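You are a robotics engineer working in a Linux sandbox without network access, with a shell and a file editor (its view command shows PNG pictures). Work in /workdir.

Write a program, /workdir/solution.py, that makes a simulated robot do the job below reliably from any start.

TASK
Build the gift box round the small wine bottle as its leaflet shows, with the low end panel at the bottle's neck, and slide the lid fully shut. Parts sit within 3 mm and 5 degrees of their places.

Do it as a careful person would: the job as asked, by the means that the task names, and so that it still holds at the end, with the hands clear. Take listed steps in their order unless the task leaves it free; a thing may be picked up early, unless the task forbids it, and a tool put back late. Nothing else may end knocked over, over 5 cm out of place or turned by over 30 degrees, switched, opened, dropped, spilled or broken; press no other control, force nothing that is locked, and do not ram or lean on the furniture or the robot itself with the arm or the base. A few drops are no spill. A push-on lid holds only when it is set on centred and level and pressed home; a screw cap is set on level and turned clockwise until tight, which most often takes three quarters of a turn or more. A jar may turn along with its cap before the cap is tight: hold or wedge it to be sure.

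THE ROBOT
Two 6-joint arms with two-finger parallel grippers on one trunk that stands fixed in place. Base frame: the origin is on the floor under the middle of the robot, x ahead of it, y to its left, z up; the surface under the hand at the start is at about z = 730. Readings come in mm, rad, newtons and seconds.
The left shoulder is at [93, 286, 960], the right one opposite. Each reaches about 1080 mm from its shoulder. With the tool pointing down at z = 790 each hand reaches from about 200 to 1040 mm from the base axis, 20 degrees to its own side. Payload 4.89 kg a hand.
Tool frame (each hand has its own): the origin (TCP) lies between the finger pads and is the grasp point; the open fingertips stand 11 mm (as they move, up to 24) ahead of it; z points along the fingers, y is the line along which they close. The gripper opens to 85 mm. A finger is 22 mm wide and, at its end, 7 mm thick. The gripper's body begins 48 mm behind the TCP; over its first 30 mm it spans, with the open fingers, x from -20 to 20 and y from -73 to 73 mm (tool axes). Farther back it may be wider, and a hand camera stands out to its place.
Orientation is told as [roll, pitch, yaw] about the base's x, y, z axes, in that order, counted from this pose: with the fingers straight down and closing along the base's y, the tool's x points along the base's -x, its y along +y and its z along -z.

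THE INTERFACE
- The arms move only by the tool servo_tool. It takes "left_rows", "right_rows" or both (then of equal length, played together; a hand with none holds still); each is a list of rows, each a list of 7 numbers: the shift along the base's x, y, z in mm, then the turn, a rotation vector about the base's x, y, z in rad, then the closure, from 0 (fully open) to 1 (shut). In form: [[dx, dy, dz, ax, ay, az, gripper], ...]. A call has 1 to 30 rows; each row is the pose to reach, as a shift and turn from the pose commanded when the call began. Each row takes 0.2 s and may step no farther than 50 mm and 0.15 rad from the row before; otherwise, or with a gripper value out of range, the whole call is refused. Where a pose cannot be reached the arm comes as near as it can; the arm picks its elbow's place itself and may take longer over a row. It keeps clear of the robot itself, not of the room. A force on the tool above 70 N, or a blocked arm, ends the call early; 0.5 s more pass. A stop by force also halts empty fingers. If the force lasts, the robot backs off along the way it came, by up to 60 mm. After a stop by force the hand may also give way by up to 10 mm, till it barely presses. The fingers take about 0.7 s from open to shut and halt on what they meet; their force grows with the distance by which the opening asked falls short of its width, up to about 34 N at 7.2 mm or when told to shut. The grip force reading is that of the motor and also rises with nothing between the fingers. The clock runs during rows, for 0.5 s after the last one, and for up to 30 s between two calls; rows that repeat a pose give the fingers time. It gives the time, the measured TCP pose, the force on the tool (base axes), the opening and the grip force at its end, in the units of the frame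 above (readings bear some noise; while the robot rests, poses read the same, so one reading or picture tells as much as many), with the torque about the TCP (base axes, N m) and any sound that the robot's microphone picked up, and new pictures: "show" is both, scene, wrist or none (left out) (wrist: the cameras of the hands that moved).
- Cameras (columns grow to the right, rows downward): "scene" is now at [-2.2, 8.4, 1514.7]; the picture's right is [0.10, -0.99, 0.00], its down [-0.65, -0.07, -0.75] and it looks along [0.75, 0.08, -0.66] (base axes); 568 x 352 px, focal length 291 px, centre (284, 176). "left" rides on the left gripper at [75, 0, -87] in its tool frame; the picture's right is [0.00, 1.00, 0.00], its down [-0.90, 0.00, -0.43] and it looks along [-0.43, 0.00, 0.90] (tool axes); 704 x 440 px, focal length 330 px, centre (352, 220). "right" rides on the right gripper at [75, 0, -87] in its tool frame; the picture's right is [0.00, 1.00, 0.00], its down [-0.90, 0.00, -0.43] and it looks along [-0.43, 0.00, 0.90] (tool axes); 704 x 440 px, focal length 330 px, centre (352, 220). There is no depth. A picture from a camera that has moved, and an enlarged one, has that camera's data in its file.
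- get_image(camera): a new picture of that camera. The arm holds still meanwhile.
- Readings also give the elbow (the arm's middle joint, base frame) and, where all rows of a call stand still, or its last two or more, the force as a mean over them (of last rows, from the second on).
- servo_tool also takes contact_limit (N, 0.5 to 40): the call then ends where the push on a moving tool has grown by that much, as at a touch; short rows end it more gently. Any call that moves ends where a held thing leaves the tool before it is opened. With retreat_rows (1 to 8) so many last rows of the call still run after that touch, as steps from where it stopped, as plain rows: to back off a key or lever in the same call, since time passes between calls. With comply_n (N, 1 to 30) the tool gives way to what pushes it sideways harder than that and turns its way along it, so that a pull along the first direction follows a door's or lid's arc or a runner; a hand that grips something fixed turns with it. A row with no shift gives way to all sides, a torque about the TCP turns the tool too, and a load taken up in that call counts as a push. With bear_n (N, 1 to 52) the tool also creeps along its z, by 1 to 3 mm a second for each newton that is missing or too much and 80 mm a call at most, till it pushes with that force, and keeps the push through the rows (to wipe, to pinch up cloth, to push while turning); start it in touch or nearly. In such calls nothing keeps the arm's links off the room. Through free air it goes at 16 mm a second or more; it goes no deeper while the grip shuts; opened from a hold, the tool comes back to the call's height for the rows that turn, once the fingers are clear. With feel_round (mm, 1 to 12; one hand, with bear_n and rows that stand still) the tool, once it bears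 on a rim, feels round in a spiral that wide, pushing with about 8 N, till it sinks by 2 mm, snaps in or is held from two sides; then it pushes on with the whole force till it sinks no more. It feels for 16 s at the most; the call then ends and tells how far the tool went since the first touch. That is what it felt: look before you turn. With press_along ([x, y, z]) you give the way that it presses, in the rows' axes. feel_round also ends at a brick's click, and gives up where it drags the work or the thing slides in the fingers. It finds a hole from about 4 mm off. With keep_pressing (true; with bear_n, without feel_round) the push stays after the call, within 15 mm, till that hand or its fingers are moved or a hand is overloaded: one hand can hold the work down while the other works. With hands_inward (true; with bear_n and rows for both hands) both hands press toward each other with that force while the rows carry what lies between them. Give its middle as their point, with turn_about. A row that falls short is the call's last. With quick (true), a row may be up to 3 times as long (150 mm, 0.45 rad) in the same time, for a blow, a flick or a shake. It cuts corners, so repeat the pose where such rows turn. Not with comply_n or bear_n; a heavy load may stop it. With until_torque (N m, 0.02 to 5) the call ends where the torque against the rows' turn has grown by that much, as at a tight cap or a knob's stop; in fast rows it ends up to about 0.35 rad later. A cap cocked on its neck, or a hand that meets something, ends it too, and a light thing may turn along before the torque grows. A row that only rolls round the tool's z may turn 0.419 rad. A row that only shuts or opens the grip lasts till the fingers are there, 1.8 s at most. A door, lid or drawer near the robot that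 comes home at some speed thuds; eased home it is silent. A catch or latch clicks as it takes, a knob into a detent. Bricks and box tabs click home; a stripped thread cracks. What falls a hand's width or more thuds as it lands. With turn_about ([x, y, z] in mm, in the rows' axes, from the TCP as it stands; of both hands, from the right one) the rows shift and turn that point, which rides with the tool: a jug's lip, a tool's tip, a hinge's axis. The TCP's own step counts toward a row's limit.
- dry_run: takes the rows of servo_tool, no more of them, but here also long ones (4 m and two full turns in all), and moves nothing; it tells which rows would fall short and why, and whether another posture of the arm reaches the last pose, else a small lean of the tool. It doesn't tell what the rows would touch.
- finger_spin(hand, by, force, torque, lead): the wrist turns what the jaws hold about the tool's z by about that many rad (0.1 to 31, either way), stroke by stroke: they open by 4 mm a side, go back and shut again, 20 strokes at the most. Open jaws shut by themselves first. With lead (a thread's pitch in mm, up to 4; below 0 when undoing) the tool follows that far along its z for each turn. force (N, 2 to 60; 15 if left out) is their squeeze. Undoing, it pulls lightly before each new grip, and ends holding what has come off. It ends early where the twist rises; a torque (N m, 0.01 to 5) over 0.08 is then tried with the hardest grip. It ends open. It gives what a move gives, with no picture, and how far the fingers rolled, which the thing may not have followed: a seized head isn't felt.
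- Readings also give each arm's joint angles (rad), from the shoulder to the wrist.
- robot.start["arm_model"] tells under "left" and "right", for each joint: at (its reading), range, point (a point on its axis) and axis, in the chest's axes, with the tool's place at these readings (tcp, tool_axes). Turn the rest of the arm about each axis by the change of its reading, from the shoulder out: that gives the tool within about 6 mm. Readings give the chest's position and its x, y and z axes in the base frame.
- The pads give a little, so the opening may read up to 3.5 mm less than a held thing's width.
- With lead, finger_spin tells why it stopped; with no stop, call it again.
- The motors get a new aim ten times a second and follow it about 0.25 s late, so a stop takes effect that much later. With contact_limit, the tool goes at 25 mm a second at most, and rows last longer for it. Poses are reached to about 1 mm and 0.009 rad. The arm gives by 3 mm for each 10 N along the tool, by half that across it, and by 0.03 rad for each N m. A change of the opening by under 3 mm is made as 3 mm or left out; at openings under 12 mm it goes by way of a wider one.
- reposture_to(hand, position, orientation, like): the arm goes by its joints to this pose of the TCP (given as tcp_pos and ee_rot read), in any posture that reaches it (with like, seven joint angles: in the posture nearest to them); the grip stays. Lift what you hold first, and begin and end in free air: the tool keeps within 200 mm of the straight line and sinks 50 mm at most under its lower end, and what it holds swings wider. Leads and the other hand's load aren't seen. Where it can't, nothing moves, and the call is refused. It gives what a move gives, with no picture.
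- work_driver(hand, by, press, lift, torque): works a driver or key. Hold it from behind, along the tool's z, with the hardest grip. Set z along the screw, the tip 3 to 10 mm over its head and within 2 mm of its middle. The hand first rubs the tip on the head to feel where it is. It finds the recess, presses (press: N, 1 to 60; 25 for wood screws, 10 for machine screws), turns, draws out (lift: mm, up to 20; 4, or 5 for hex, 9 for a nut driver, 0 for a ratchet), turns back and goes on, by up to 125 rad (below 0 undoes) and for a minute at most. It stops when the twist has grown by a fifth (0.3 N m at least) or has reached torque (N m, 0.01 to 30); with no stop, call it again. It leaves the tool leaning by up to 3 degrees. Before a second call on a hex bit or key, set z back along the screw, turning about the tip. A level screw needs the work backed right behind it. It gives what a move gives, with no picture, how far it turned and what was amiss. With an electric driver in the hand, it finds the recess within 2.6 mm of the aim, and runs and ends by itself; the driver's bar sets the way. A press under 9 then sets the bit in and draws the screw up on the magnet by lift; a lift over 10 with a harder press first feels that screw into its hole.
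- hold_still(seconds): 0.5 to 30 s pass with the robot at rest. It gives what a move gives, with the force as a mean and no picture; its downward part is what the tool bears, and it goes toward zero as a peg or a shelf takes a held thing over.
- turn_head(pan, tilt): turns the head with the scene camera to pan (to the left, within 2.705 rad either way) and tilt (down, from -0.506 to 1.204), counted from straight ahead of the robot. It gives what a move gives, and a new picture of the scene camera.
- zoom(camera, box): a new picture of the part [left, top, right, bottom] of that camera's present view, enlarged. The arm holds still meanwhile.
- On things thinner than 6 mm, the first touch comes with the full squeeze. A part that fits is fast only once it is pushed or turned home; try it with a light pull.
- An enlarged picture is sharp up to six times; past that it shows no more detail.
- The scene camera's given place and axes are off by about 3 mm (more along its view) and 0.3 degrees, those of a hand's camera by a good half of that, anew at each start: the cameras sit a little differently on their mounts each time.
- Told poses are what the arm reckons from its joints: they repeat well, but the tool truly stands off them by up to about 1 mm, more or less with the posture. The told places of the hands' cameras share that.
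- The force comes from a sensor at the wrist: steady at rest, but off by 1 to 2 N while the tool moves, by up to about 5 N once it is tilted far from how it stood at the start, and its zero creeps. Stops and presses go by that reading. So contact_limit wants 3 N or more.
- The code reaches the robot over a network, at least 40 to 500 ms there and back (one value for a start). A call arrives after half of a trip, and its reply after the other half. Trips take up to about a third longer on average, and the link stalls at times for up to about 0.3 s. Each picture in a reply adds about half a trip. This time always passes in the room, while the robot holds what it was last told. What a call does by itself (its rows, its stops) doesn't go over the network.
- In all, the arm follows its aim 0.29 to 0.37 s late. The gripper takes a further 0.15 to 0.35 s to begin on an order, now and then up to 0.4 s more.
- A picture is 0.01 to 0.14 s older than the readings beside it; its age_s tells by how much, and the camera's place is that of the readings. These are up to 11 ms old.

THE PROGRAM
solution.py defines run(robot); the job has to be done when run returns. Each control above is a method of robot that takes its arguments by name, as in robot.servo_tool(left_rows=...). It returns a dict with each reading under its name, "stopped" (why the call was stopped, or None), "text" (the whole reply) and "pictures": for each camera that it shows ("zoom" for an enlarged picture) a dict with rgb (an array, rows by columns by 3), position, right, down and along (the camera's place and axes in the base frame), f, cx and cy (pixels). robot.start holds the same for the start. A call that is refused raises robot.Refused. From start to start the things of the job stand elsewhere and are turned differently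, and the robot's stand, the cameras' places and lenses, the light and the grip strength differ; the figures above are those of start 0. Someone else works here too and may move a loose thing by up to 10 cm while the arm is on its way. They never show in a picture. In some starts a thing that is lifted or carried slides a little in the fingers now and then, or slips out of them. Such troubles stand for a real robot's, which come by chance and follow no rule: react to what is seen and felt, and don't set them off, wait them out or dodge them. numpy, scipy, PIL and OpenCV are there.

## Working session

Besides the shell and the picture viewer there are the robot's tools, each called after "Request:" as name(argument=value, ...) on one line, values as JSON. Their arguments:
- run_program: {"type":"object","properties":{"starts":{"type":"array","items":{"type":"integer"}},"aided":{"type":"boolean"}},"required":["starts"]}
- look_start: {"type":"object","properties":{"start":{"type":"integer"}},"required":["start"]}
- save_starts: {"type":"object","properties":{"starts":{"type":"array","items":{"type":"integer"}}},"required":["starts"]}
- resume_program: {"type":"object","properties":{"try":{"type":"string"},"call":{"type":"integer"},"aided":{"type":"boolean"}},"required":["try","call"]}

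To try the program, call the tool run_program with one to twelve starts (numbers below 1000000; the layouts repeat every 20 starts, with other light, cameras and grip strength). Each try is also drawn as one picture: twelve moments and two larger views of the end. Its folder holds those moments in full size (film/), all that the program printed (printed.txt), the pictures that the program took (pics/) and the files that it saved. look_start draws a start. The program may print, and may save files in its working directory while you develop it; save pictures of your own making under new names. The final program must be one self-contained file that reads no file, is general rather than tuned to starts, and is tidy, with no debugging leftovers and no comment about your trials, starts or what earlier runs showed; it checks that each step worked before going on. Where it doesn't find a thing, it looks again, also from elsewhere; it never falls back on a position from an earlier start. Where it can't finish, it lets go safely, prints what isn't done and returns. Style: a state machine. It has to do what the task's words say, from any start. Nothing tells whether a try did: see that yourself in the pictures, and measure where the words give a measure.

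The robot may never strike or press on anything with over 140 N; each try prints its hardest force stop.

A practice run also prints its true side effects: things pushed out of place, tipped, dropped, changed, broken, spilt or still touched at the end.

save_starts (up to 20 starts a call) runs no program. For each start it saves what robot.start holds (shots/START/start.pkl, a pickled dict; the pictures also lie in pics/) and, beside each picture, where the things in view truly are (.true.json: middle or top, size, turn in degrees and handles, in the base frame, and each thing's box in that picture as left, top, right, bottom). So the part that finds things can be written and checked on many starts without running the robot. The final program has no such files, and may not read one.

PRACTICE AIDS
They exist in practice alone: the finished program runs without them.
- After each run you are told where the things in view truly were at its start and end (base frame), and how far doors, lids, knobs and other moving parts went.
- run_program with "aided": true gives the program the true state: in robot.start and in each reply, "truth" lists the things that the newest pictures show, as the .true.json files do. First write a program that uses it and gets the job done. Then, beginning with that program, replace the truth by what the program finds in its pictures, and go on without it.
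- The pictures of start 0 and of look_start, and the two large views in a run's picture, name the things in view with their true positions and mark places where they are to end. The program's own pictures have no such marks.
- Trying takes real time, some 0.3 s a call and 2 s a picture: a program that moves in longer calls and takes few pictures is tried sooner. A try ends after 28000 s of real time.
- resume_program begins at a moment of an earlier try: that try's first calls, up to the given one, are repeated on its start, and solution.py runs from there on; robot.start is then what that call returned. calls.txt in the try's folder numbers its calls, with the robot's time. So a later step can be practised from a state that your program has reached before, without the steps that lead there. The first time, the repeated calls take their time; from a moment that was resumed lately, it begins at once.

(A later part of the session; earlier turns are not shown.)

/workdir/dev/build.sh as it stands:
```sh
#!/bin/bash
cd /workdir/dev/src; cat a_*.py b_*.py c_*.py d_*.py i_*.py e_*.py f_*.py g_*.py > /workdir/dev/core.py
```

```bash
cd /workdir/dev; cat src/i_finder.py src/e_bench.py
```

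```text
# ---------------------------------------------------------------------------- finding a lost part

class Relief:
    """The height of the known things over the table, in cells of the kit's frame, a little slimmed."""
    CELL, CORNER, SIZE = 2.0, np.array([-260.0, -760.0]), (760, 230)

    def __init__(self, bench):
        self.to_kit = inverse(bench.board.pose)
        heights = np.full(self.SIZE, bench.board.pose[2, 3] + TABLE_TOP, np.float32)
        group = corners(np.concatenate([body.solids for body in bench.bodies]))
        for box in group[np.argsort(group[:, :, 2].max(1))]:
            cv2.fillConvexPoly(heights, cv2.convexHull(self.cells(box)), box[:, 2].max())
        self.heights = cv2.erode(heights, np.ones((3, 3)))

    def cells(self, points):
        return np.rint((placed(self.to_kit, points)[..., :2] - self.CORNER) / self.CELL).astype(np.int32)

    def covers(self, points):
        cells = self.cells(points)
        return ((cells >= 0) & (cells < self.SIZE[::-1])).all(-1)

    def under(self, points):
        cells = np.clip(self.cells(points), 0, np.array(self.SIZE[::-1]) - 1)
        return self.heights[cells[..., 1], cells[..., 0]]


class Clues:
    """What one picture tells of a kind of part: where its colours show unexplained, and the edges."""
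    STRIDE = 4

    def __init__(self, view, kind, bench):
        self.view = view
        pixels = np.stack(np.meshgrid(*(np.arange(self.STRIDE / 2, n, self.STRIDE) for n in view.size)), -1)
        ends = view.eye + view.rays(pixels).reshape(-1, 3)
        depth = first_hits(view.eye, ends, np.concatenate([body.solids for body in bench.bodies] + [view.robot_solids]))
        self.depth = self.enlarged(np.minimum(depth, 5000).reshape(pixels.shape[:2]))
        scale = view.focal * -view.pose[2, 2] / (view.eye[2] - TABLE_HEIGHT)
        self.colours = {}
        for material in kind.spots:
            explained = first_hits(view.eye, ends, grown(bench.showing(material), 1.5)) < depth
            suits = likeness(view.image, material) * (2 - 0.8 * self.enlarged(explained.reshape(pixels.shape[:2]))) - 1
            self.colours[material] = cv2.GaussianBlur(suits.astype(np.float32), (0, 0), max(1.0, 1.2 * scale))
        self.edges = np.stack(view.edge_maps(max(1.0, 1.5 * scale)))

    def enlarged(self, values):
        return cv2.resize(values.astype(np.float32), tuple(self.view.size), interpolation=cv2.INTER_NEAREST)

    def look_up(self, points):
        """The rows and columns at which points appear, and whether the picture would show them."""
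        pixels = np.rint(self.view.project(points)).astype(int)
        inside = ((pixels >= 0) & (pixels < self.view.size)).all(-1)
        columns, rows = np.moveaxis(pixels * inside[..., None], -1, 0)
        return rows, columns, inside & ((points - self.view.eye) @ self.view.pose[:3, 2] < self.depth[rows, columns] + 4)

    def colour_merit(self, material, points):
        rows, columns, shown = self.look_up(points)
        return (self.colours[material][rows, columns] * shown).mean(1)

    def edge_merit(self, marks):
        """For many sets of marks, how clearly those that form the outline lie on edges."""
        points = marks[:, :, 0]
        facing = np.einsum('nmkj,nmj->nmk', marks[:, :, 2:], self.view.eye - points) > 0
        outline = facing[..., 0] != facing[..., 1]
        rows, columns, shown = self.look_up(points)
        along = self.view.project(points + marks[:, :, 1]) - self.view.project(points)
        directions = np.rint(np.arctan2(along[..., 0], -along[..., 1]) * 8 / np.pi).astype(int) % 8
        return ((self.edges[directions, rows, columns] - 0.2) * outline * shown).sum(1) / (outline.sum(1) + 3)


class Finder:
    """Searches pictures for a part in any attitude.

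    Many trial poses are each let down till they rest on something, and rated by colours and
    edges. The better ones are varied ever more finely. A trial is a turn and a middle.
    """

    def __init__(self, bench, kind, views):
        self.kind, self.relief = kind, Relief(bench)
        self.clues = [Clues(view, kind, bench) for view in views]
        self.random = np.random.default_rng(0)
        shape = kind.shape
        self.spots = {material: spots - shape.middle for material, spots in kind.spots.items()}
        self.marks = self.random.permutation(shape.marks)[:70]
        self.marks[:, 0] -= shape.middle
        self.feet = np.concatenate([self.marks[:, 0], np.unique(shape.corners, axis=0) - shape.middle])

    def settled(self, turns, middles):
        feet = middles[:, None] + self.feet @ turns.transpose(0, 2, 1)
        return middles + np.outer((self.relief.under(feet) - feet[..., 2]).max(1), Z)

    def pose_of(self, turn, middle):
        return from_axes(*turn.T, middle) @ frame(-self.kind.shape.middle)

    def levelled(self, pose):
        """Makes a pose level if it nearly is, and lets it rest on what is just under it."""
        up = pose[:3, :3] @ unit(np.where(np.abs(pose[2, :3]) < 0.06, 0, pose[2, :3]))
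        turn = Rotation.from_rotvec(cross(up, Z)).as_matrix() @ pose[:3, :3]
        middle = placed(pose, self.kind.shape.middle)
        resting = self.settled(turn[None], middle[None])[0]
        return self.pose_of(turn, resting if abs(resting[2] - middle[2]) < 3 else middle)

    def colour_merits(self, turns, middles):
        return sum(clues.colour_merit(material, middles[:, None] + spots @ turns.transpose(0, 2, 1))
                   for clues in self.clues for material, spots in self.spots.items()) / len(self.spots)

    def colour_merit(self, pose):
        return self.colour_merits(pose[None, :3, :3], placed(pose, [self.kind.shape.middle]))[0]

    def merits(self, turns, middles):
        marks = (self.marks.reshape(-1, 3) @ turns.transpose(0, 2, 1)).reshape(len(turns), -1, 4, 3)
        marks[:, :, 0] += middles[:, None]
        edges = sum(clues.edge_merit(marks) for clues in self.clues)
        return edges + self.colour_merits(turns, middles) - 10 * ~self.relief.covers(middles)

    def first_trials(self, clues, count):
        """Trials that put some spot of the part on a pixel of its colour, most of them nearly level."""
        material, spots = next(iter(self.spots.items()))
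        rays = clues.view.rays(np.argwhere(clues.colours[material] > 0)[:, ::-1])
        values = clues.colours[material][clues.colours[material] > 0]
        weights = values ** 2 * self.relief.covers(clues.view.eye + rays * (TABLE_HEIGHT + 30 - clues.view.eye[2]) / rays[:, 2:])
        if not weights.any():
            return np.eye(3)[None], clues.view.eye[None] * Z
        rays = self.random.choice(rays, count, p=weights / weights.sum(dtype=float))
        leans = self.random.normal(size=(count, 3)) * self.random.choice((0, 0.15, 0.5), (count, 1))
        turns = Rotation.from_rotvec(np.outer(self.random.uniform(0, 2 * np.pi, count), Z)) * Rotation.from_rotvec(leans)
        turns = turns.as_matrix() @ self.random.choice(QUARTER_TURNS, count)
        offsets = np.einsum('nij,nj->ni', turns, self.random.choice(spots, count))
        heights = np.full((count, 1), TABLE_HEIGHT + 30)
        for _ in range(3):
            middles = self.settled(turns, clues.view.eye + rays * (heights - clues.view.eye[2]) / rays[:, 2:] - offsets)
            heights = (middles + offsets)[:, 2:]
        return turns, middles

    def best_poses(self, count):
        """The best poses found, well apart from each other."""
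        turns, middles = map(np.concatenate, zip(*(self.first_trials(clues, 3000) for clues in self.clues)))
        merits, radius = self.merits(turns, middles), np.linalg.norm(self.feet, axis=1).max()
        for keep, spread in ((300, 7), (200, 6), (120, 5), (80, 4), (50, 3), (30, 2), (20, 1.5), (20, 1)):
            best = np.argsort(-merits)[:keep]
            noise = spread * self.random.normal(size=(2, len(best), 2000 // keep, 3))
            noise *= self.random.random(noise.shape) < 0.6
            noise[:, :, 0] = 0
            varied = Rotation.from_rotvec(1.3 / radius * noise[0].reshape(-1, 3)).as_matrix()
            turns = varied @ np.repeat(turns[best], noise.shape[2], 0)
            middles = self.settled(turns, (middles[best, None] + noise[1]).reshape(-1, 3))
            merits = self.merits(turns, middles)
            winners = merits.reshape(len(best), -1).argmax(1) + noise.shape[2] * np.arange(len(best))
            turns, middles, merits = turns[winners], middles[winners], merits[winners]
        chosen = []
        for k in np.argsort(-merits)[:20]:
            pose = self.pose_of(turns[k], middles[k])
            if not any(is_near(pose @ flip, other, 5, 10) for other in chosen for flip in self.kind.flips):
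                chosen.append(pose)
        return chosen[:count]


# ---------------------------------------------------------------------------- what stands on the table

SEEN = 0.5
HINTED, FOUND = 40, 100


def find_kit(view):
    """The kit's rough pose, from the teal of its board as seen from above; None if it isn't seen."""
    cell, half = 5.0, 100
    xs, ys = np.arange(-200, 1800, cell), np.arange(-1200, 1200, cell)
    ground = np.stack([*np.meshgrid(xs, ys), np.full((len(ys), len(xs)), TABLE_HEIGHT + BOARD_TOP - TABLE_TOP)], -1)
    teal = view.read(likeness(view.image, 'teal'), ground).astype(np.float32)
    offsets = np.stack(np.meshgrid(*[np.arange(-half, half + 1) * cell] * 2), -1)

    def covered(group, margin=0):
        return (np.abs(offsets[:, :, None] - group[:, 3, :2]) < group[:, 4, :2] + margin).all(-1).any(-1)

    laid_out = np.concatenate([FLOOR.solids, RACKS.solids])
    bare = covered(BOARD.solids) & ~covered(laid_out)
    pattern = (2.0 * bare - covered(BOARD.solids, 50)).astype(np.float32)
    best = (0.45 * bare.sum(), None)
    for yaw in np.arange(-180, 180, 2.0):
        turned = cv2.warpAffine(pattern, cv2.getRotationMatrix2D((half, half), -yaw, 1), pattern.shape)
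        _, score, _, (i, j) = cv2.minMaxLoc(cv2.matchTemplate(teal, turned, cv2.TM_CCORR))
        if score > best[0]:
            best = (score, level(xs[i + half], ys[j + half], TABLE_HEIGHT - TABLE_TOP, yaw))
    return best[1]


class Bench:
    """The believed poses of the kit's fixtures and parts, and the ways to measure them."""

    def __init__(self, kit):
        self.board, self.racks, self.floor = Body(BOARD, kit), Body(RACKS, kit), Body(FLOOR, kit)
        self.parts = [Part(kind, kit @ home) for kind, home in RACKED]
        self.missing = [Part(BOTTLE, kit @ frame((80, -390, BOARD_TOP))), Part(FOOT_CRADLE, kit @ frame((0, 300, 0)))]
        self.doubted = []

    @property
    def bodies(self):
        return [self.board, self.racks, self.floor, *self.parts]

    @property
    def box(self):
        return [self.floor] + [part for part in self.parts if part.step is not None]

    def obstacles(self, *without):
        group = [body.solids for body in self.bodies if body not in without]
        group += [placed_boxes(level(*part.middle[:2], TABLE_HEIGHT), boxes((-130, 130, -130, 130, 0, 210)))
                  for part in self.missing if part.kind is BOTTLE]
        return np.concatenate(group + [placed_boxes(self.board.pose, TABLE_AND_LEAFLETS)])

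    def seat(self, step, short=0.0):
        """The pose of a step's part in the box, or `short` mm before it gets there."""
        return shifted(self.floor.pose @ STEPS[step][1], short * self.way_out(step))

    def way_out(self, step):
        return self.floor.pose[:3, :3] @ STEPS[step][0].way_out

    def shortfall(self, part, step):
        """How far a part still is from its seat, along its way in."""
        return (part.middle - placed(self.seat(step), part.shape.middle)) @ self.way_out(step)

    def is_engaged(self, part, step):
        """Whether a part sits in the box on the way to its seat."""
        short = self.shortfall(part, step)
        return short < part.kind.entries[0] - 2 and is_near(part.pose, self.seat(step, short), 4, 5)

    def place_box(self, x, y, yaw):
        self.floor.pose = level(x, y, self.board.pose[2, 3], yaw)
        for part in self.box[1:]:
            part.pose = self.seat(part.step)

    def next_step(self):
        return min(set(range(len(STEPS) + 1)) - {part.step for part in self.parts})

    def lose(self, part):
        """Notes that a part is no longer where it was believed to be."""
        self.parts.remove(part)
        self.missing.append(part)

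    def ground(self, points):
        """The height of the table, board, rack or floor under each point."""
        heights = np.full(len(points), self.board.pose[2, 3] + TABLE_TOP)
        for box in np.concatenate([self.board.solids, self.racks.solids, self.floor.solids]):
            over = (np.abs((points - box[3]) @ box[:2].T) < box[4, :2]).all(1)
            heights[over] = np.maximum(heights[over], box[3, 2] + box[4, 2])
        return heights

    def showing(self, material):
        """The boxes of the known things that show a material; any wood may look like walnut in the shade."""
        group = [part.solids for part in self.parts if material in (*part.kind.spots, 'walnut')]
        group += [self.floor.solids, self.racks.solids[PINE_RACKS]] if material == 'pine' else []
        return np.concatenate(group + [placed_boxes(self.board.pose, TABLE_AND_LEAFLETS[1:])])

    def support(self, views, *bodies):
        """The share of the bodies' visible edges that the pictures confirm."""
        values = confirmations(views, bodies, self.bodies)
        return np.count_nonzero(values) / max(20, len(values))

    def measure_kit(self, views, reach, camera_spread=None):
        """Fits the whole kit as it was laid out, and with it the cameras' common error."""
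        kit = Freedom(self.bodies, (20, 20, 0, 0, 0, 3), self.board.pose)
        features = [self.board, self.racks, self.floor, *(p for p in self.parts if p.kind is LID)]
        span, turn = (-reach, reach, reach / 8), (-reach / 8, reach / 8, reach / 32)
        search(views[:1], features, self.bodies, kit, grid(span, span, 0, 0, 0, turn), reach / 12)
        fit(views[:1], features, self.bodies, [kit], (4, 3))
        if camera_spread:
            camera = Freedom(views, camera_spread)
            fit(views, [self.floor], self.bodies, [kit, camera], (14, 10, 7, 5, 3))
            fit(views, features, self.bodies, [kit, camera], (3, 2, 2))
            return camera.motion
        return None

    def measure_head(self, views, kit):
        """The error of the head's camera, given the kit's pose."""
        change = kit @ inverse(self.board.pose)
        for body in self.bodies:
            body.pose = change @ body.pose
        camera = Freedom(views, (3, 3, 5, 0.3, 0.3, 0.3))
        span = (-0.9, 0.9, 0.06)
        search(views, self.bodies, self.bodies, camera, grid(0, 0, 0, span, span, 0), 1.5)
        fit(views, self.bodies, self.bodies, [camera], (5, 4, 3, 2, 2))
        return camera.motion

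    def tell_apart(self, views, part):
        """Turns a part to one of its lookalikes, if the pictures confirm that one better."""
        poses = [part.pose @ level(0, 0, 0, yaw) for yaw in (0, *part.kind.lookalikes)]
        merits = []
        for part.pose in poses:
            merits.append(self.support(views, part) + 0.04 * (not merits))
        part.pose = poses[np.argmax(merits)]

    def measure_loose(self, views, part, reach=10.0):
        """Fits a part that lies or stands near where it is believed to be; gives its support."""
        spread = (8, 8, 0.3, 0.7, 0.7, 8)
        freedom = Freedom([part], spread, level(*part.middle))
        for share in (1, 0.3):
            span, turn = (-reach * share, reach * share, reach * share / 8), (-9 * share, 9 * share, 1.5 * share)
            search(views, [part], self.bodies, freedom, grid(span, span, 0, 0, 0, turn), reach * share / 10)
        fit(views, [part], self.bodies, [freedom], (4, 3, 2, 2))
        self.tell_apart(views, part)
        return max(self.support(views, part), self.support(views[:1], part))

    def box_fitting(self, views):
        """The bodies by which the box is fitted, and the freedoms: its own and those of the farther cameras."""
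        cameras = [Freedom([view], (1.0, 1.0, 1.0, 0.03, 0.03, 0.05)) for view in views[1:]]
        features = [body for body in self.box if body.shape is not BOTTLE.shape]
        return features, [Freedom(self.box, (4, 4, 0.5, 0.1, 0.1, 2), self.floor.pose), *cameras]

    def measure_box(self, views):
        """Fits the floor, which lies loose on the board, with all that is built on it.

        The cameras disagree a little. The first is the one that counts; the others are shifted to suit it.
        """
        self.place_box(*self.floor.pose[:2, 3], heading(self.floor.pose[:3, 0]))
        features, freedoms = self.box_fitting(views)
        for reach, step in ((24, 2), (4, 0.5)):
            span, turn = (-reach, reach, step), (-reach / 4, reach / 4, step / 2)
            search(views, features, self.bodies, freedoms[0], grid(span, span, 0, 0, 0, turn), step / 2)
        fit(views, features, self.bodies, freedoms, (6, 4, 3, 2))
        if self.support(views[:1], *features) < 0.8:
            together = Freedom([*self.box, *views[1:]], (4, 4, 0, 0, 0, 0), self.floor.pose)
            search(views[:1], features, self.bodies, together, grid((-6, 6, 0.3), (-6, 6, 0.3), 0, 0, 0, 0), 0.3)
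            fit(views, features, self.bodies, self.box_fitting(views)[1], (6, 4, 3, 2))
        return self.support(views, *features)

    def find_box(self, views):
        """Searches far and wide for a box that has been moved; if none is seen, it is left where it was."""
        last = np.append(self.floor.pose[:2, 3], heading(self.floor.pose[:3, 0]))
        for change in sorted(grid((-120, 120, 40), (-120, 120, 40), (-12, 12, 12)), key=np.linalg.norm):
            self.place_box(*(last + change))
            if self.measure_box(views) > 0.7:
                return
        self.place_box(*last)

    def measure_held(self, views, arm):
        """Fits a held part, which can slide and turn between the pads; gives its support.

        The last fit takes in the box, so that the cameras' errors drop out between the two.
        """
        part, expected, pads = arm.load, arm.load.pose, arm.pose @ frame(10 * Z)
        spread, finds = (8, 0.7, 8, part.kind.sag, 12, 0.7), []
        for pivot in (0, 20, -20, 40, -40):
            part.pose = expected
            slip = Freedom([part], spread, pads)
            slip.add((0, 0, 0, 0, pivot, 0))
            for reach in (14, 5, 2):
                span = (-reach, reach, reach / 8)
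                search(views, [part], self.bodies, slip, grid(span, 0, span, 0, span, 0), reach / 10)
            fit(views, [part], self.bodies, [slip], (4, 3, 2, 2))
            finds.append((self.support(views, part) - abs(pivot) / 400, part.pose))
            if finds[0][0] > 0.8:
                break
        part.pose = max(finds, key=lambda find: find[0])[1]
        if is_near(expected, part.pose, 2.2, 1.5) and part.kind is not BOTTLE:
            part.pose, spread = expected, (0.35, 0.5, 0.35, part.kind.sag, 0.3, 0.4)
        features, freedoms = self.box_fitting(views)
        fit(views, [part, *features], self.bodies, [Freedom([part], spread, pads), *freedoms], (4, 3, 2, 2))
        arm.carry(part)
        return self.support(views, part)

    def measure_freely(self, views, part, spread):
        """Fits a part that may have shifted and tilted any way, by about `spread` mm and degrees."""
        freedom = Freedom([part], [spread] * 6, level(*part.middle))
        span = (-2 * spread, 2 * spread, spread / 4)
        for ranges in ((span, span, span, 0, 0, 0), (0, 0, 0, span, span, span)):
            search(views, [part], self.bodies, freedom, grid(*ranges), max(0.7, spread / 4))
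        fit(views, [part], self.bodies, [freedom], (6, 4, 3, 2, 2))
        return self.support(views, part)

    def measure_seated(self, views, part):
        """Fits a part that has been let go at its seat; gives its support."""
        along, up, lean = part.kind.play
        pivot = level(*part.pose[:3, 3], heading(self.floor.pose[:3, 0]))
        freedom = Freedom([part], (0.4, along, up, lean, lean, 1), pivot)
        tilts = (-3 * lean, 3 * lean, lean / 6)
        for ranges in ((0, (-3 * along, 3 * along, 0.6), (-up, 3 * up, 0.6), 0, 0, 0), (0, 0, 0, tilts, tilts, 0)):
            search(views, [part], self.bodies, freedom, grid(*ranges))
        fit(views, [part], self.bodies, [freedom], (4, 3, 2, 2))
        if self.is_newest(part):
            self.tell_apart(views, part)
        return self.support(views, part)

    def is_in_sight(self, views, part):
        return sum(map(len, traces_of(views, [part], self.bodies))) > 50

    def is_newest(self, part):
        return part.step == max(built.step for built in self.box[1:])

    def seating(self, views, part):
        """Where the pictures show a built part, with their support, and whether that is at its seat.

        The newest part is judged more strictly, since it is easily put right.
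        """
        seat, middle = part.pose, part.middle
        distance, angle = (2.2, 3) if self.is_newest(part) else (3.0, 4)
        confirmed = self.measure_seated(views, part)
        found, sits = part.pose, np.linalg.norm(part.middle - middle) < distance and apart(seat, part.pose)[1] < angle
        part.pose = seat
        return found, confirmed, sits and confirmed > SEEN

    def locate(self, views, lost):
        """Searches pictures of one place for a lost part; gives the evidence for the best find, and the find.

        Each confirmed mark on an edge counts for it, each other one against it, and so do the
        colours. It may have stayed where it was or fallen into its rack or seat, and is unlikely
        to be upside down.
        """
        finder, others = Finder(self, lost.kind, views), np.concatenate([part.solids for part in self.parts])

        def weighed(pose):
            part = Part(lost.kind, pose)
            self.measure_freely(views, part, 4.0)
            evidence = np.sum(confirmations(views, [part], self.bodies) - 0.4) + 25 * finder.colour_merit(part.pose)
            evidence += 10 * min(0, part.pose[:3, 2] @ lost.pose[:3, 2])
            return evidence if clearance(part.solids, others) > -6 else -np.inf, part

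        homes = [self.board.pose @ home for kind, home in RACKED if kind is lost.kind]
        homes += [self.floor.pose @ seat for kind, seat in STEPS if kind is lost.kind]
        homes = [home for home in homes if all(apart(home, part.pose)[0] > 12 for part in self.parts)]
        finds = sorted(map(weighed, [lost.pose, *homes, *finder.best_poses(5)]), key=lambda find: -find[0])
        finds += [weighed(part.pose @ flip) for _, part in finds[:2] for flip in lost.kind.flips]
        evidence, part = max(finds, key=lambda find: find[0])
        part.pose = finder.levelled(part.pose)
        return evidence, part
```

```bash
cd /workdir/dev; cat src/f_planner.py; cat brief.py lg.sh
```

```text
# ---------------------------------------------------------------------------- planning grasps and ways

STAND_OFF = 65.0
HOVER_GAP = 22.0
WAY_GAP = 12.0
LOAD_SLIP = 12.0
EASY_GAP = 4.0
TOUCH_GAP = 0.8


@dataclass(eq=False)
class Grasp:
    """A tool pose in the part's frame, the width between the pads, and how poor a hold it is."""
    pose: np.ndarray
    width: float
    cost: float


@dataclass
class Plan:
    """How an arm takes a part, which counts as turned about its z by `twin`, or how far it shoves it."""
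    cost: float
    part: Part
    arm: Arm
    grasp: Grasp = None
    twin: float = 0.0
    opening: float = FULL_OPENING
    direct: bool = True
    shove: np.ndarray = None


@functools.lru_cache(None)
def grasps_of(kind):
    """All the ways to hold a part at its sites with enough of the pads on it."""
    grasps = []
    for rank, (axis, span) in enumerate(kind.sites):
        box = boxes(span)[0]
        middle, half, closing = box[3], box[4], np.eye(3)[axis]
        width = 2 * half[axis]
        steps = [np.arange(0.5 - h, h) if k != axis else [0.0] for k, h in enumerate(half)]
        face = np.array(list(itertools.product(*steps)))
        shallow = itertools.product(range(0, 360, 90), (0, -3, -5.8))
        for angle, bite in (*itertools.product(np.arange(0, 360, 7.5), (12, 9, 6, 3, 2)), *shallow):
            ahead = placed(frame(turn=angle * closing), np.roll(closing, 1))
            across = np.cross(closing, ahead)
            area = np.sum((np.abs(face @ across) < 11) & (face @ ahead < bite))
            tcp = middle + (bite - fingertip(width)) * ahead
            cost = 0.7 * rank + 7 * (1 - area / min(len(face), 500)) + abs(bite - 9) / 20
            for sign in (1, -1) if area >= 60 else ():
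                grasps.append(Grasp(from_axes(sign * across, sign * closing, ahead, tcp), width, cost))
    return [grasp for grasp in grasps if clearance(
        placed_boxes(grasp.pose, palm_solids(round(grasp.width))), kind.shape.solids) > 1]


def lean_cost(pose):
    lean = np.degrees(np.arccos(np.clip(-pose[2, 2], -1, 1)))
    return lean / 20 + (lean / 45) ** 2 if lean < 70 else np.inf


def hand_solids(opening):
    return np.concatenate([finger_solids(round(opening)), grown(palm_solids(round(opening)), 2.0)])


class Planner:
    """Chooses grasps, viewpoints and ways that the arms can reach without touching anything."""

    def __init__(self, bench, arms):
        self.bench, self.arms = bench, arms

    @property
    def empty_arms(self):
        return [arm for arm in self.arms if not arm.load]

    def gap(self, arm, pose, opening, obstacles, load=None):
        """The room left round an arm at a tool pose; minus infinity where it can't get."""
        posture = arm.posture(pose)
        if posture is None:
            return -np.inf
        hand = hand_solids(opening) if load is None else np.concatenate([hand_solids(opening), load])
        return clearance(np.concatenate([placed_boxes(pose, hand), grown(posture.links, 10.0)]), obstacles)

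    def rate(self, arm, grasp, poses, obstacles):
        """The cost of working at these tool poses, and how wide the fingers can open at the first."""
        postures = [arm.posture(pose) for pose in poses]
        if None in postures or (shut := min(self.gap(arm, p, grasp.width, obstacles) for p in poses)) < TOUCH_GAP:
            return np.inf, None
        spare, spin = min(p.spare_reach for p in postures), max(abs(p.spin) for p in postures)
        cost = max(0, 45 - spare) / 12 + max(0, spin - 100) / 40 + max(0, -arm.side * poses[0][1, 3]) / 150
        options = [(np.inf, None)]
        for wider, penalty in ((20, 0), (10, 0.7), (6, 1.5)):
            opening = min(FULL_OPENING, grasp.width + wider)
            gap = min(shut, *(self.gap(arm, pose, opening, obstacles) for pose in poses[:2]))
            if gap >= TOUCH_GAP:
                options.append((cost + penalty + 0.7 * max(0, EASY_GAP - gap), opening))
        return min(options)

    def rate_pick(self, arm, grasp, pose, obstacles):
        tool = pose @ grasp.pose
        return self.rate(arm, grasp, [tool, backed(tool, STAND_OFF), shifted(tool, 30 * Z)], obstacles)

    def rate_place(self, arm, grasp, step, obstacles, last=0.0):
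        entry = STEPS[step][0].entries[0]
        tools = [self.bench.seat(step, short) @ grasp.pose for short in (last, entry / 2, entry + HOVER_GAP)]
        return self.rate(arm, grasp, [tools[0], backed(tools[0], 25), *tools[1:]], obstacles)

    def nearest_to_seat(self, arm, step):
        """How near to its seat an arm can bring its load as it now lies in the fingers.

        None if that is not well inside the box.
        """
        held = Grasp(inverse(arm.hold), arm.opening, 0.0)
        obstacles = grown(self.bench.obstacles(arm.load), -1.0)
        shorts = np.arange(0, STEPS[step][0].entries[0] / 3, 4)
        return next((last for last in shorts if self.rate_place(arm, held, step, obstacles, last)[0] < np.inf), None)

    def picks(self, part, seat=None):
        """The ways to take a part as (least cost, twin, grasp), the most promising first."""
        options = []
        for twin in part.kind.twins:
            pose = part.pose @ level(0, 0, 0, twin)
            for grasp in grasps_of(part.kind):
                cost = grasp.cost + lean_cost(pose @ grasp.pose)
                options.append((cost if seat is None else cost + lean_cost(seat @ grasp.pose), twin, grasp))
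        return sorted((option for option in options if option[0] < np.inf), key=lambda option: option[0])

    def plan(self, part, step):
        """The best way for one hand to bring a part to its seat; None if there is none."""
        obstacles, best = self.bench.obstacles(part), None
        for least, twin, grasp in self.picks(part, self.bench.seat(step)):
            if best and least > best.cost - 0.3:
                break
            for arm in self.empty_arms:
                cost, opening = self.rate_pick(arm, grasp, part.pose @ level(0, 0, 0, twin), obstacles)
                if cost < np.inf:
                    cost += least + self.rate_place(arm, grasp, step, obstacles)[0]
                if cost < (best.cost if best else np.inf):
                    best = Plan(cost, part, arm, grasp, twin, opening)
        return best

    def plan_fetch(self, part, step):
        """A way to take a part, if possible so that the other hand can take it over; None if there is none."""
        obstacles, tried = self.bench.obstacles(part), []
        for least, twin, grasp in self.picks(part) if self.empty_arms == self.arms else ():
            for arm in self.arms:
                if any(arm is plan.arm and is_near(grasp.pose, plan.grasp.pose, 10, 20) for plan in tried):
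                    continue
                cost, opening = self.rate_pick(arm, grasp, part.pose @ level(0, 0, 0, twin), obstacles)
                if cost < 7:
                    tried.append(Plan(least + cost + 20, part, arm, grasp, twin, opening, direct=False))
                    if self.plan_meeting(part, step, arm, grasp.pose, grasp.width):
                        return replace(tried[-1], cost=least + cost)
        return min(tried, key=lambda plan: plan.cost, default=None)

    def plan_shove(self, part, step):
        """A way to shove a part with shut fingers, if possible to where it can be taken; None if there is none."""
        obstacles, slim = self.bench.obstacles(part), grown(part.solids, -2.0)
        axes = [unit(axis * (1, 1, 0)) for axis in (*part.pose[:3, :3].T, X, Y) if abs(axis[2]) < 0.7]
        steep = [(twin, grasp) for _, twin, grasp in self.picks(part) if (part.pose @ grasp.pose)[2, 2] < -0.97]
        plan = None
        for distance, axis, sign in itertools.product((25, 50, 80, 120, 160), axes, (1, -1)):
            shove = sign * distance * axis
            moved = shifted(part.pose, shove)
            swept = np.concatenate([placed_boxes(frame(share * shove), slim) for share in np.linspace(0.2, 1, 9)])
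            if placed(inverse(self.bench.board.pose), part.middle + shove)[0] < -200 or clearance(swept, obstacles) < 0:
                continue
            for arm, tool in itertools.islice(self.shoving_poses(part, shove, obstacles), 1):
                plan = Plan(distance + 200, part, arm, Grasp(inverse(part.pose) @ tool, 0.0, 0.0), opening=0.0, shove=shove)
                if any(self.rate_pick(taker, grasp, moved @ level(0, 0, 0, twin), obstacles)[0] < 2
                       for twin, grasp in steep for taker in self.empty_arms):
                    return replace(plan, cost=distance)
        return plan

    def shoving_poses(self, part, shove, obstacles):
        """Arms and tool poses with the shut fingertips just behind a part, the lowest first."""
        way, points = unit(shove), np.concatenate([placed(part.pose, part.shape.marks[:, 0]), part.corners])
        behind = (part.middle - points) @ way
        rear = points[behind > behind.max() - 6]
        spot = (rear.min(0) + rear.max(0)) / 2 - 17 * way
        for z in np.arange(part.corners[:, 2].min() + 1.5, rear[:, 2].max() - 2):
            for lean, yaw, arm in itertools.product((0, 20), (90, -90, 0, 180), self.empty_arms):
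                turn = frame(turn=lean * cross(unit((spot - arm.base) * (1, 1, 0)), Z)) @ level(0, 0, 0, heading(way) + yaw)
                tool = backed(shifted(turn @ TOOL_DOWN, (*spot[:2], z + lean / 5)), fingertip(0))
                poses = [tool, shifted(tool, STAND_OFF * Z)] + [shifted(tool, share * shove) for share in (0.3, 0.6, 1.1)]
                if all(self.gap(arm, pose, 0, obstacles) > 1.3 for pose in poses) and self.gap(arm, tool, 0, part.solids) > 2:
                    yield arm, tool

    def plan_meeting(self, part, step, giver, held, width):
        """Where a hand, at pose `held` in the part's frame, offers the part, and how the other takes it."""
        taker = next(arm for arm in self.arms if arm is not giver)
        obstacles, seat = self.bench.obstacles(part), self.bench.seat(step)
        giving = placed_boxes(held, np.concatenate([hand_solids(width), hand_solids(min(FULL_OPENING, width + 14))]))
        options = [(grasp.cost + lean_cost(seat @ grasp.pose), grasp) for grasp in grasps_of(part.kind)]
        for cost, grasp in sorted(options, key=lambda option: option[0]):
            wide = min(FULL_OPENING, grasp.width + 20)
            if cost == np.inf or not 55 < angle_between(held[:3, 2], grasp.pose[:3, 2]) < 140 or min(
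                    clearance(placed_boxes(grasp.pose, hand_solids(w)), giving) for w in (wide, grasp.width)) < 2.5:
                continue
            if self.rate_place(taker, grasp, step, obstacles)[0] == np.inf:
                continue
            for pose in self.meeting_poses(part, giver, held, grasp.pose):
                tools = [(giver, pose @ held), (taker, pose @ grasp.pose)]
                gaps = [self.gap(arm, backed(tool, back), FULL_OPENING, obstacles)
                        for arm, tool in tools for back in (0, STAND_OFF)]
                if min(gaps) > 20 and clearance(placed_boxes(pose, part.shape.solids), obstacles) > 25 and \
                        clearance(*(arm.posture(tool).links for arm, tool in tools)) > 50:
                    return pose @ held, Plan(cost, part, taker, grasp, 0, wide)
        return None

    def meeting_for(self, giver, step):
        """The meeting for what a hand now holds, if the other one is free."""
        return self.empty_arms and self.plan_meeting(giver.load, step, giver, inverse(giver.hold), round(giver.opening))

    def meeting_poses(self, part, giver, held, taken):
        """Poses of a part over the board's front in which each hand comes from its own side."""
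        down, across = unit(held[:3, 2] + taken[:3, 2]), unit(held[:3, 2] - taken[:3, 2])
        own = from_axes(across, down, np.cross(across, down), part.shape.middle)
        for x, height, tip, yaw in itertools.product((-135, -185), (45, 75, 110, 160), (0, 25), (0, 30, -30)):
            place = placed(self.bench.board.pose, (x, 0, height))
            upright = from_axes(-giver.side * Y, -Z, giver.side * X, (0, 0, 0))
            yield level(*place, yaw) @ frame(turn=-tip * Y) @ upright @ inverse(own)

    def free_place(self, arm):
        """A tool pose that has the load, turned as it is, just above the bare table beside the board."""
        obstacles, load = self.surroundings(arm)
        foot = np.append(arm.load.middle[:2], arm.load.corners[:, 2].min())
        things = np.concatenate([body.solids for body in self.bench.bodies if body is not arm.load])
        for x, y in itertools.product((-60, 0, -120, 60), (540, 580, 500)):
            pose = shifted(arm.pose, placed(self.bench.board.pose, (x, arm.side * y, TABLE_TOP + 30)) - foot)
            if clearance(placed_boxes(pose, load), things) > 5 and self.gap(arm, pose, arm.opening, obstacles, load) > WAY_GAP:
                return pose
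        return None

    def surroundings(self, arm, slip=LOAD_SLIP):
        """What an arm has to keep clear of as things stand, and the room its load needs, in the tool's frame."""
        others = [grown(other.solids, 0.0 if other.load or arm.load else 25.0) for other in self.arms if other is not arm]
        load = grown(placed_boxes(arm.hold, arm.load.shape.solids), slip) if arm.load else None
        return np.concatenate([self.bench.obstacles(arm.load), *others]), load

    def way(self, arm, goal):
        """Rows to a tool pose, if possible with room for a load to slide. None if no way is free."""
        return self.way_within(arm, goal, *self.surroundings(arm)) or (
            arm.load and self.way_within(arm, goal, *self.surroundings(arm, 0.0)))

    def way_within(self, arm, goal, obstacles, load):
        """Rows to a tool pose: straight, or else up, across and down."""

        def gap(pose):
            return self.gap(arm, pose, arm.opening, obstacles, load)

        def is_free(poses, margin):
            return all(gap(pose) >= margin for pose in poses[::-1])

        def pulled(pose, by):
            return shifted(pose, by * unit((arm.base - pose[:3, 3]) * (1, 1, 0)))

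        @functools.lru_cache(None)
        def vias(end, height):
            pose = (arm.pose, goal)[end]
            places = [pulled(shifted(pose, (height - pose[2, 3]) * Z), by) for by in (0, 40, 90, 160)]
            return [via for via in places if gap(via) >= WAY_GAP and is_free(between(pose, via, 15.0), margins[end])]

        margins = [min(WAY_GAP, gap(pose) - 1) for pose in (arm.pose, goal)]
        if margins[1] < -1:
            return None
        straight = between(arm.pose, goal, 20.0)
        if is_free(straight, WAY_GAP if len(straight) > 2 else min(margins)):
            return between(arm.pose, goal)
        top = max(arm.pose[2, 3], goal[2, 3])
        for bow, turns, rise in itertools.product((0, 130), (0, 1, -1), (0, 10, 30, 50, 75, 100, 150, 220, -40)):
            for first, last in itertools.product(vias(0, top + rise)[:2], vias(1, top + rise)[:2]):
                across = between(first, last, 25.0, turns)
                across = [pulled(pose, bow * np.sin(np.pi * (k + 1) / len(across))) for k, pose in enumerate(across)]
                if is_free(across, WAY_GAP):
                    across = [row for a, b in zip([first] + across, across) for row in between(a, b, 40.0)]
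                    return between(arm.pose, first) + across + between(last, goal)
        return None

    def viewpoints(self, arm, target, distance, yaws=(0, 45, -45, 90, -90), leans=(0, 15, 30, 45), tilts=(0,)):
        """Tool poses from which a hand looks at a point, the steepest first.

        The hand tilts towards its camera, is turned by a yaw from the arm's own direction,
        and leans back towards its shoulder.
        """
        outward = unit((target - arm.base) * (1, 1, 0))
        in_tool = placed(HAND_CAMERA, distance * unit((0, -0.15, 1)))
        obstacles, _ = self.surroundings(arm)
        for lean, tilt, yaw in itertools.product(leans, tilts, yaws):
            turn = frame(turn=lean * np.cross(outward, Z)) @ level(0, 0, 0, heading(outward) + yaw)
            turn = turn @ frame(turn=-tilt * Y) @ TOOL_DOWN
            pose = shifted(turn, target - placed(turn, in_tool))
            if self.gap(arm, pose, FULL_OPENING, obstacles) > 20:
                yield pose

    def clearest_viewpoints(self, arm, points, distance, views=()):
        """Viewpoints that show most of some points, best first: steep ones, across the earlier lines of sight."""
        target, scenery = points.mean(0), np.concatenate([body.solids for body in self.bench.bodies])

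        def merit(pose):
            eye = placed(pose, HAND_CAMERA[:3, 3])
            sight = unit(eye - target)
            spread = min([0.7] + [np.linalg.norm(cross(sight, unit(view.eye - target))) for view in views])
            return np.mean(~hidden(eye, points, scenery)) * (1 + sight[2]) * spread

        poses = self.viewpoints(arm, target, distance, range(-100, 101, 25), (0, 20, 40), (-25, 0))
        return sorted(poses, key=merit, reverse=True)


import sys,re,glob,numpy as np
for a in sys.argv[1:]:
  for d in sorted(glob.glob('/workdir/runs/'+a+'*')):
    print('==',d.split('/')[-1]);st='';pk=[]
    for l in open(d+'/log.txt'):
        l=l.rstrip()
        if not l.startswith(' '):
            if pk: print(' ',st,pk) if len(pk)>3 else 0;pk=[]
            st=' '.join(l.split()[:5:2]);
            if l.startswith('review'): print(' ',st)
            continue
        m=re.match(r'\s+(\d+) (\w+) d \[(.*?)\] \[(.*?)\] sup (\[.*?\]) (\S*)',l)
        if l.startswith('     w '):
            v=eval('['+l[7:].replace(') (','),(')+']');pk.append(v[arm=='right'][0])
        if '   plan' in l: arm='right' if ' right ' in l else 'left'
        if m:
            k=m.group(2);dd=np.array(m.group(3).split(),float);r=np.array(m.group(4).split(),float)
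            if k in('kit','head'): continue
            if np.linalg.norm(dd)>(1.7 if k=='seated' else 3.5) or np.linalg.norm(r)>2.5 or float(m.group(6))<.65: print(' ',st,re.sub(r'\s+',' ',l).split(' at ')[0][:125])
        elif 'SETBACK' in l or ' old ' in l or 'FORCED' in l: print(' ',st,re.sub(r'\s+',' ',l)[:95])
        elif l.startswith('   !') and 'changed by as much' not in l: print(' ',st,re.sub(r'\s+',' ',l)[22:70])
        elif re.search('locate [34]',l) and (not st.startswith('search 0') or float(l.split()[-2])<150):
            print(' ',st,re.sub(r'\s+',' ',l)[:120])
        elif 'plan' in l and (float(l.split('cost')[1].split()[0])>6 or 'False' in l): print(' ',st,re.sub(r'\s+',' ',l))
    print('  end',st)
#!/bin/bash
# lg.sh run step
awk -v s=$2 '/^[a-z]/{on=($3==s && $1!="choose")} on' /workdir/runs/$1/log.txt | sed -e 's/(\(left\|right\) hand): the force.*//' -e 's/ real .*//' -e 's/ [0-9.]*s$//' -e 's/  */ /g' | grep -v "^ [be] [lr] " | cut -c1-130
```

```bash
cd /workdir/dev; bash build.sh; python -c "import core" && echo ok
```

```text
ok
```

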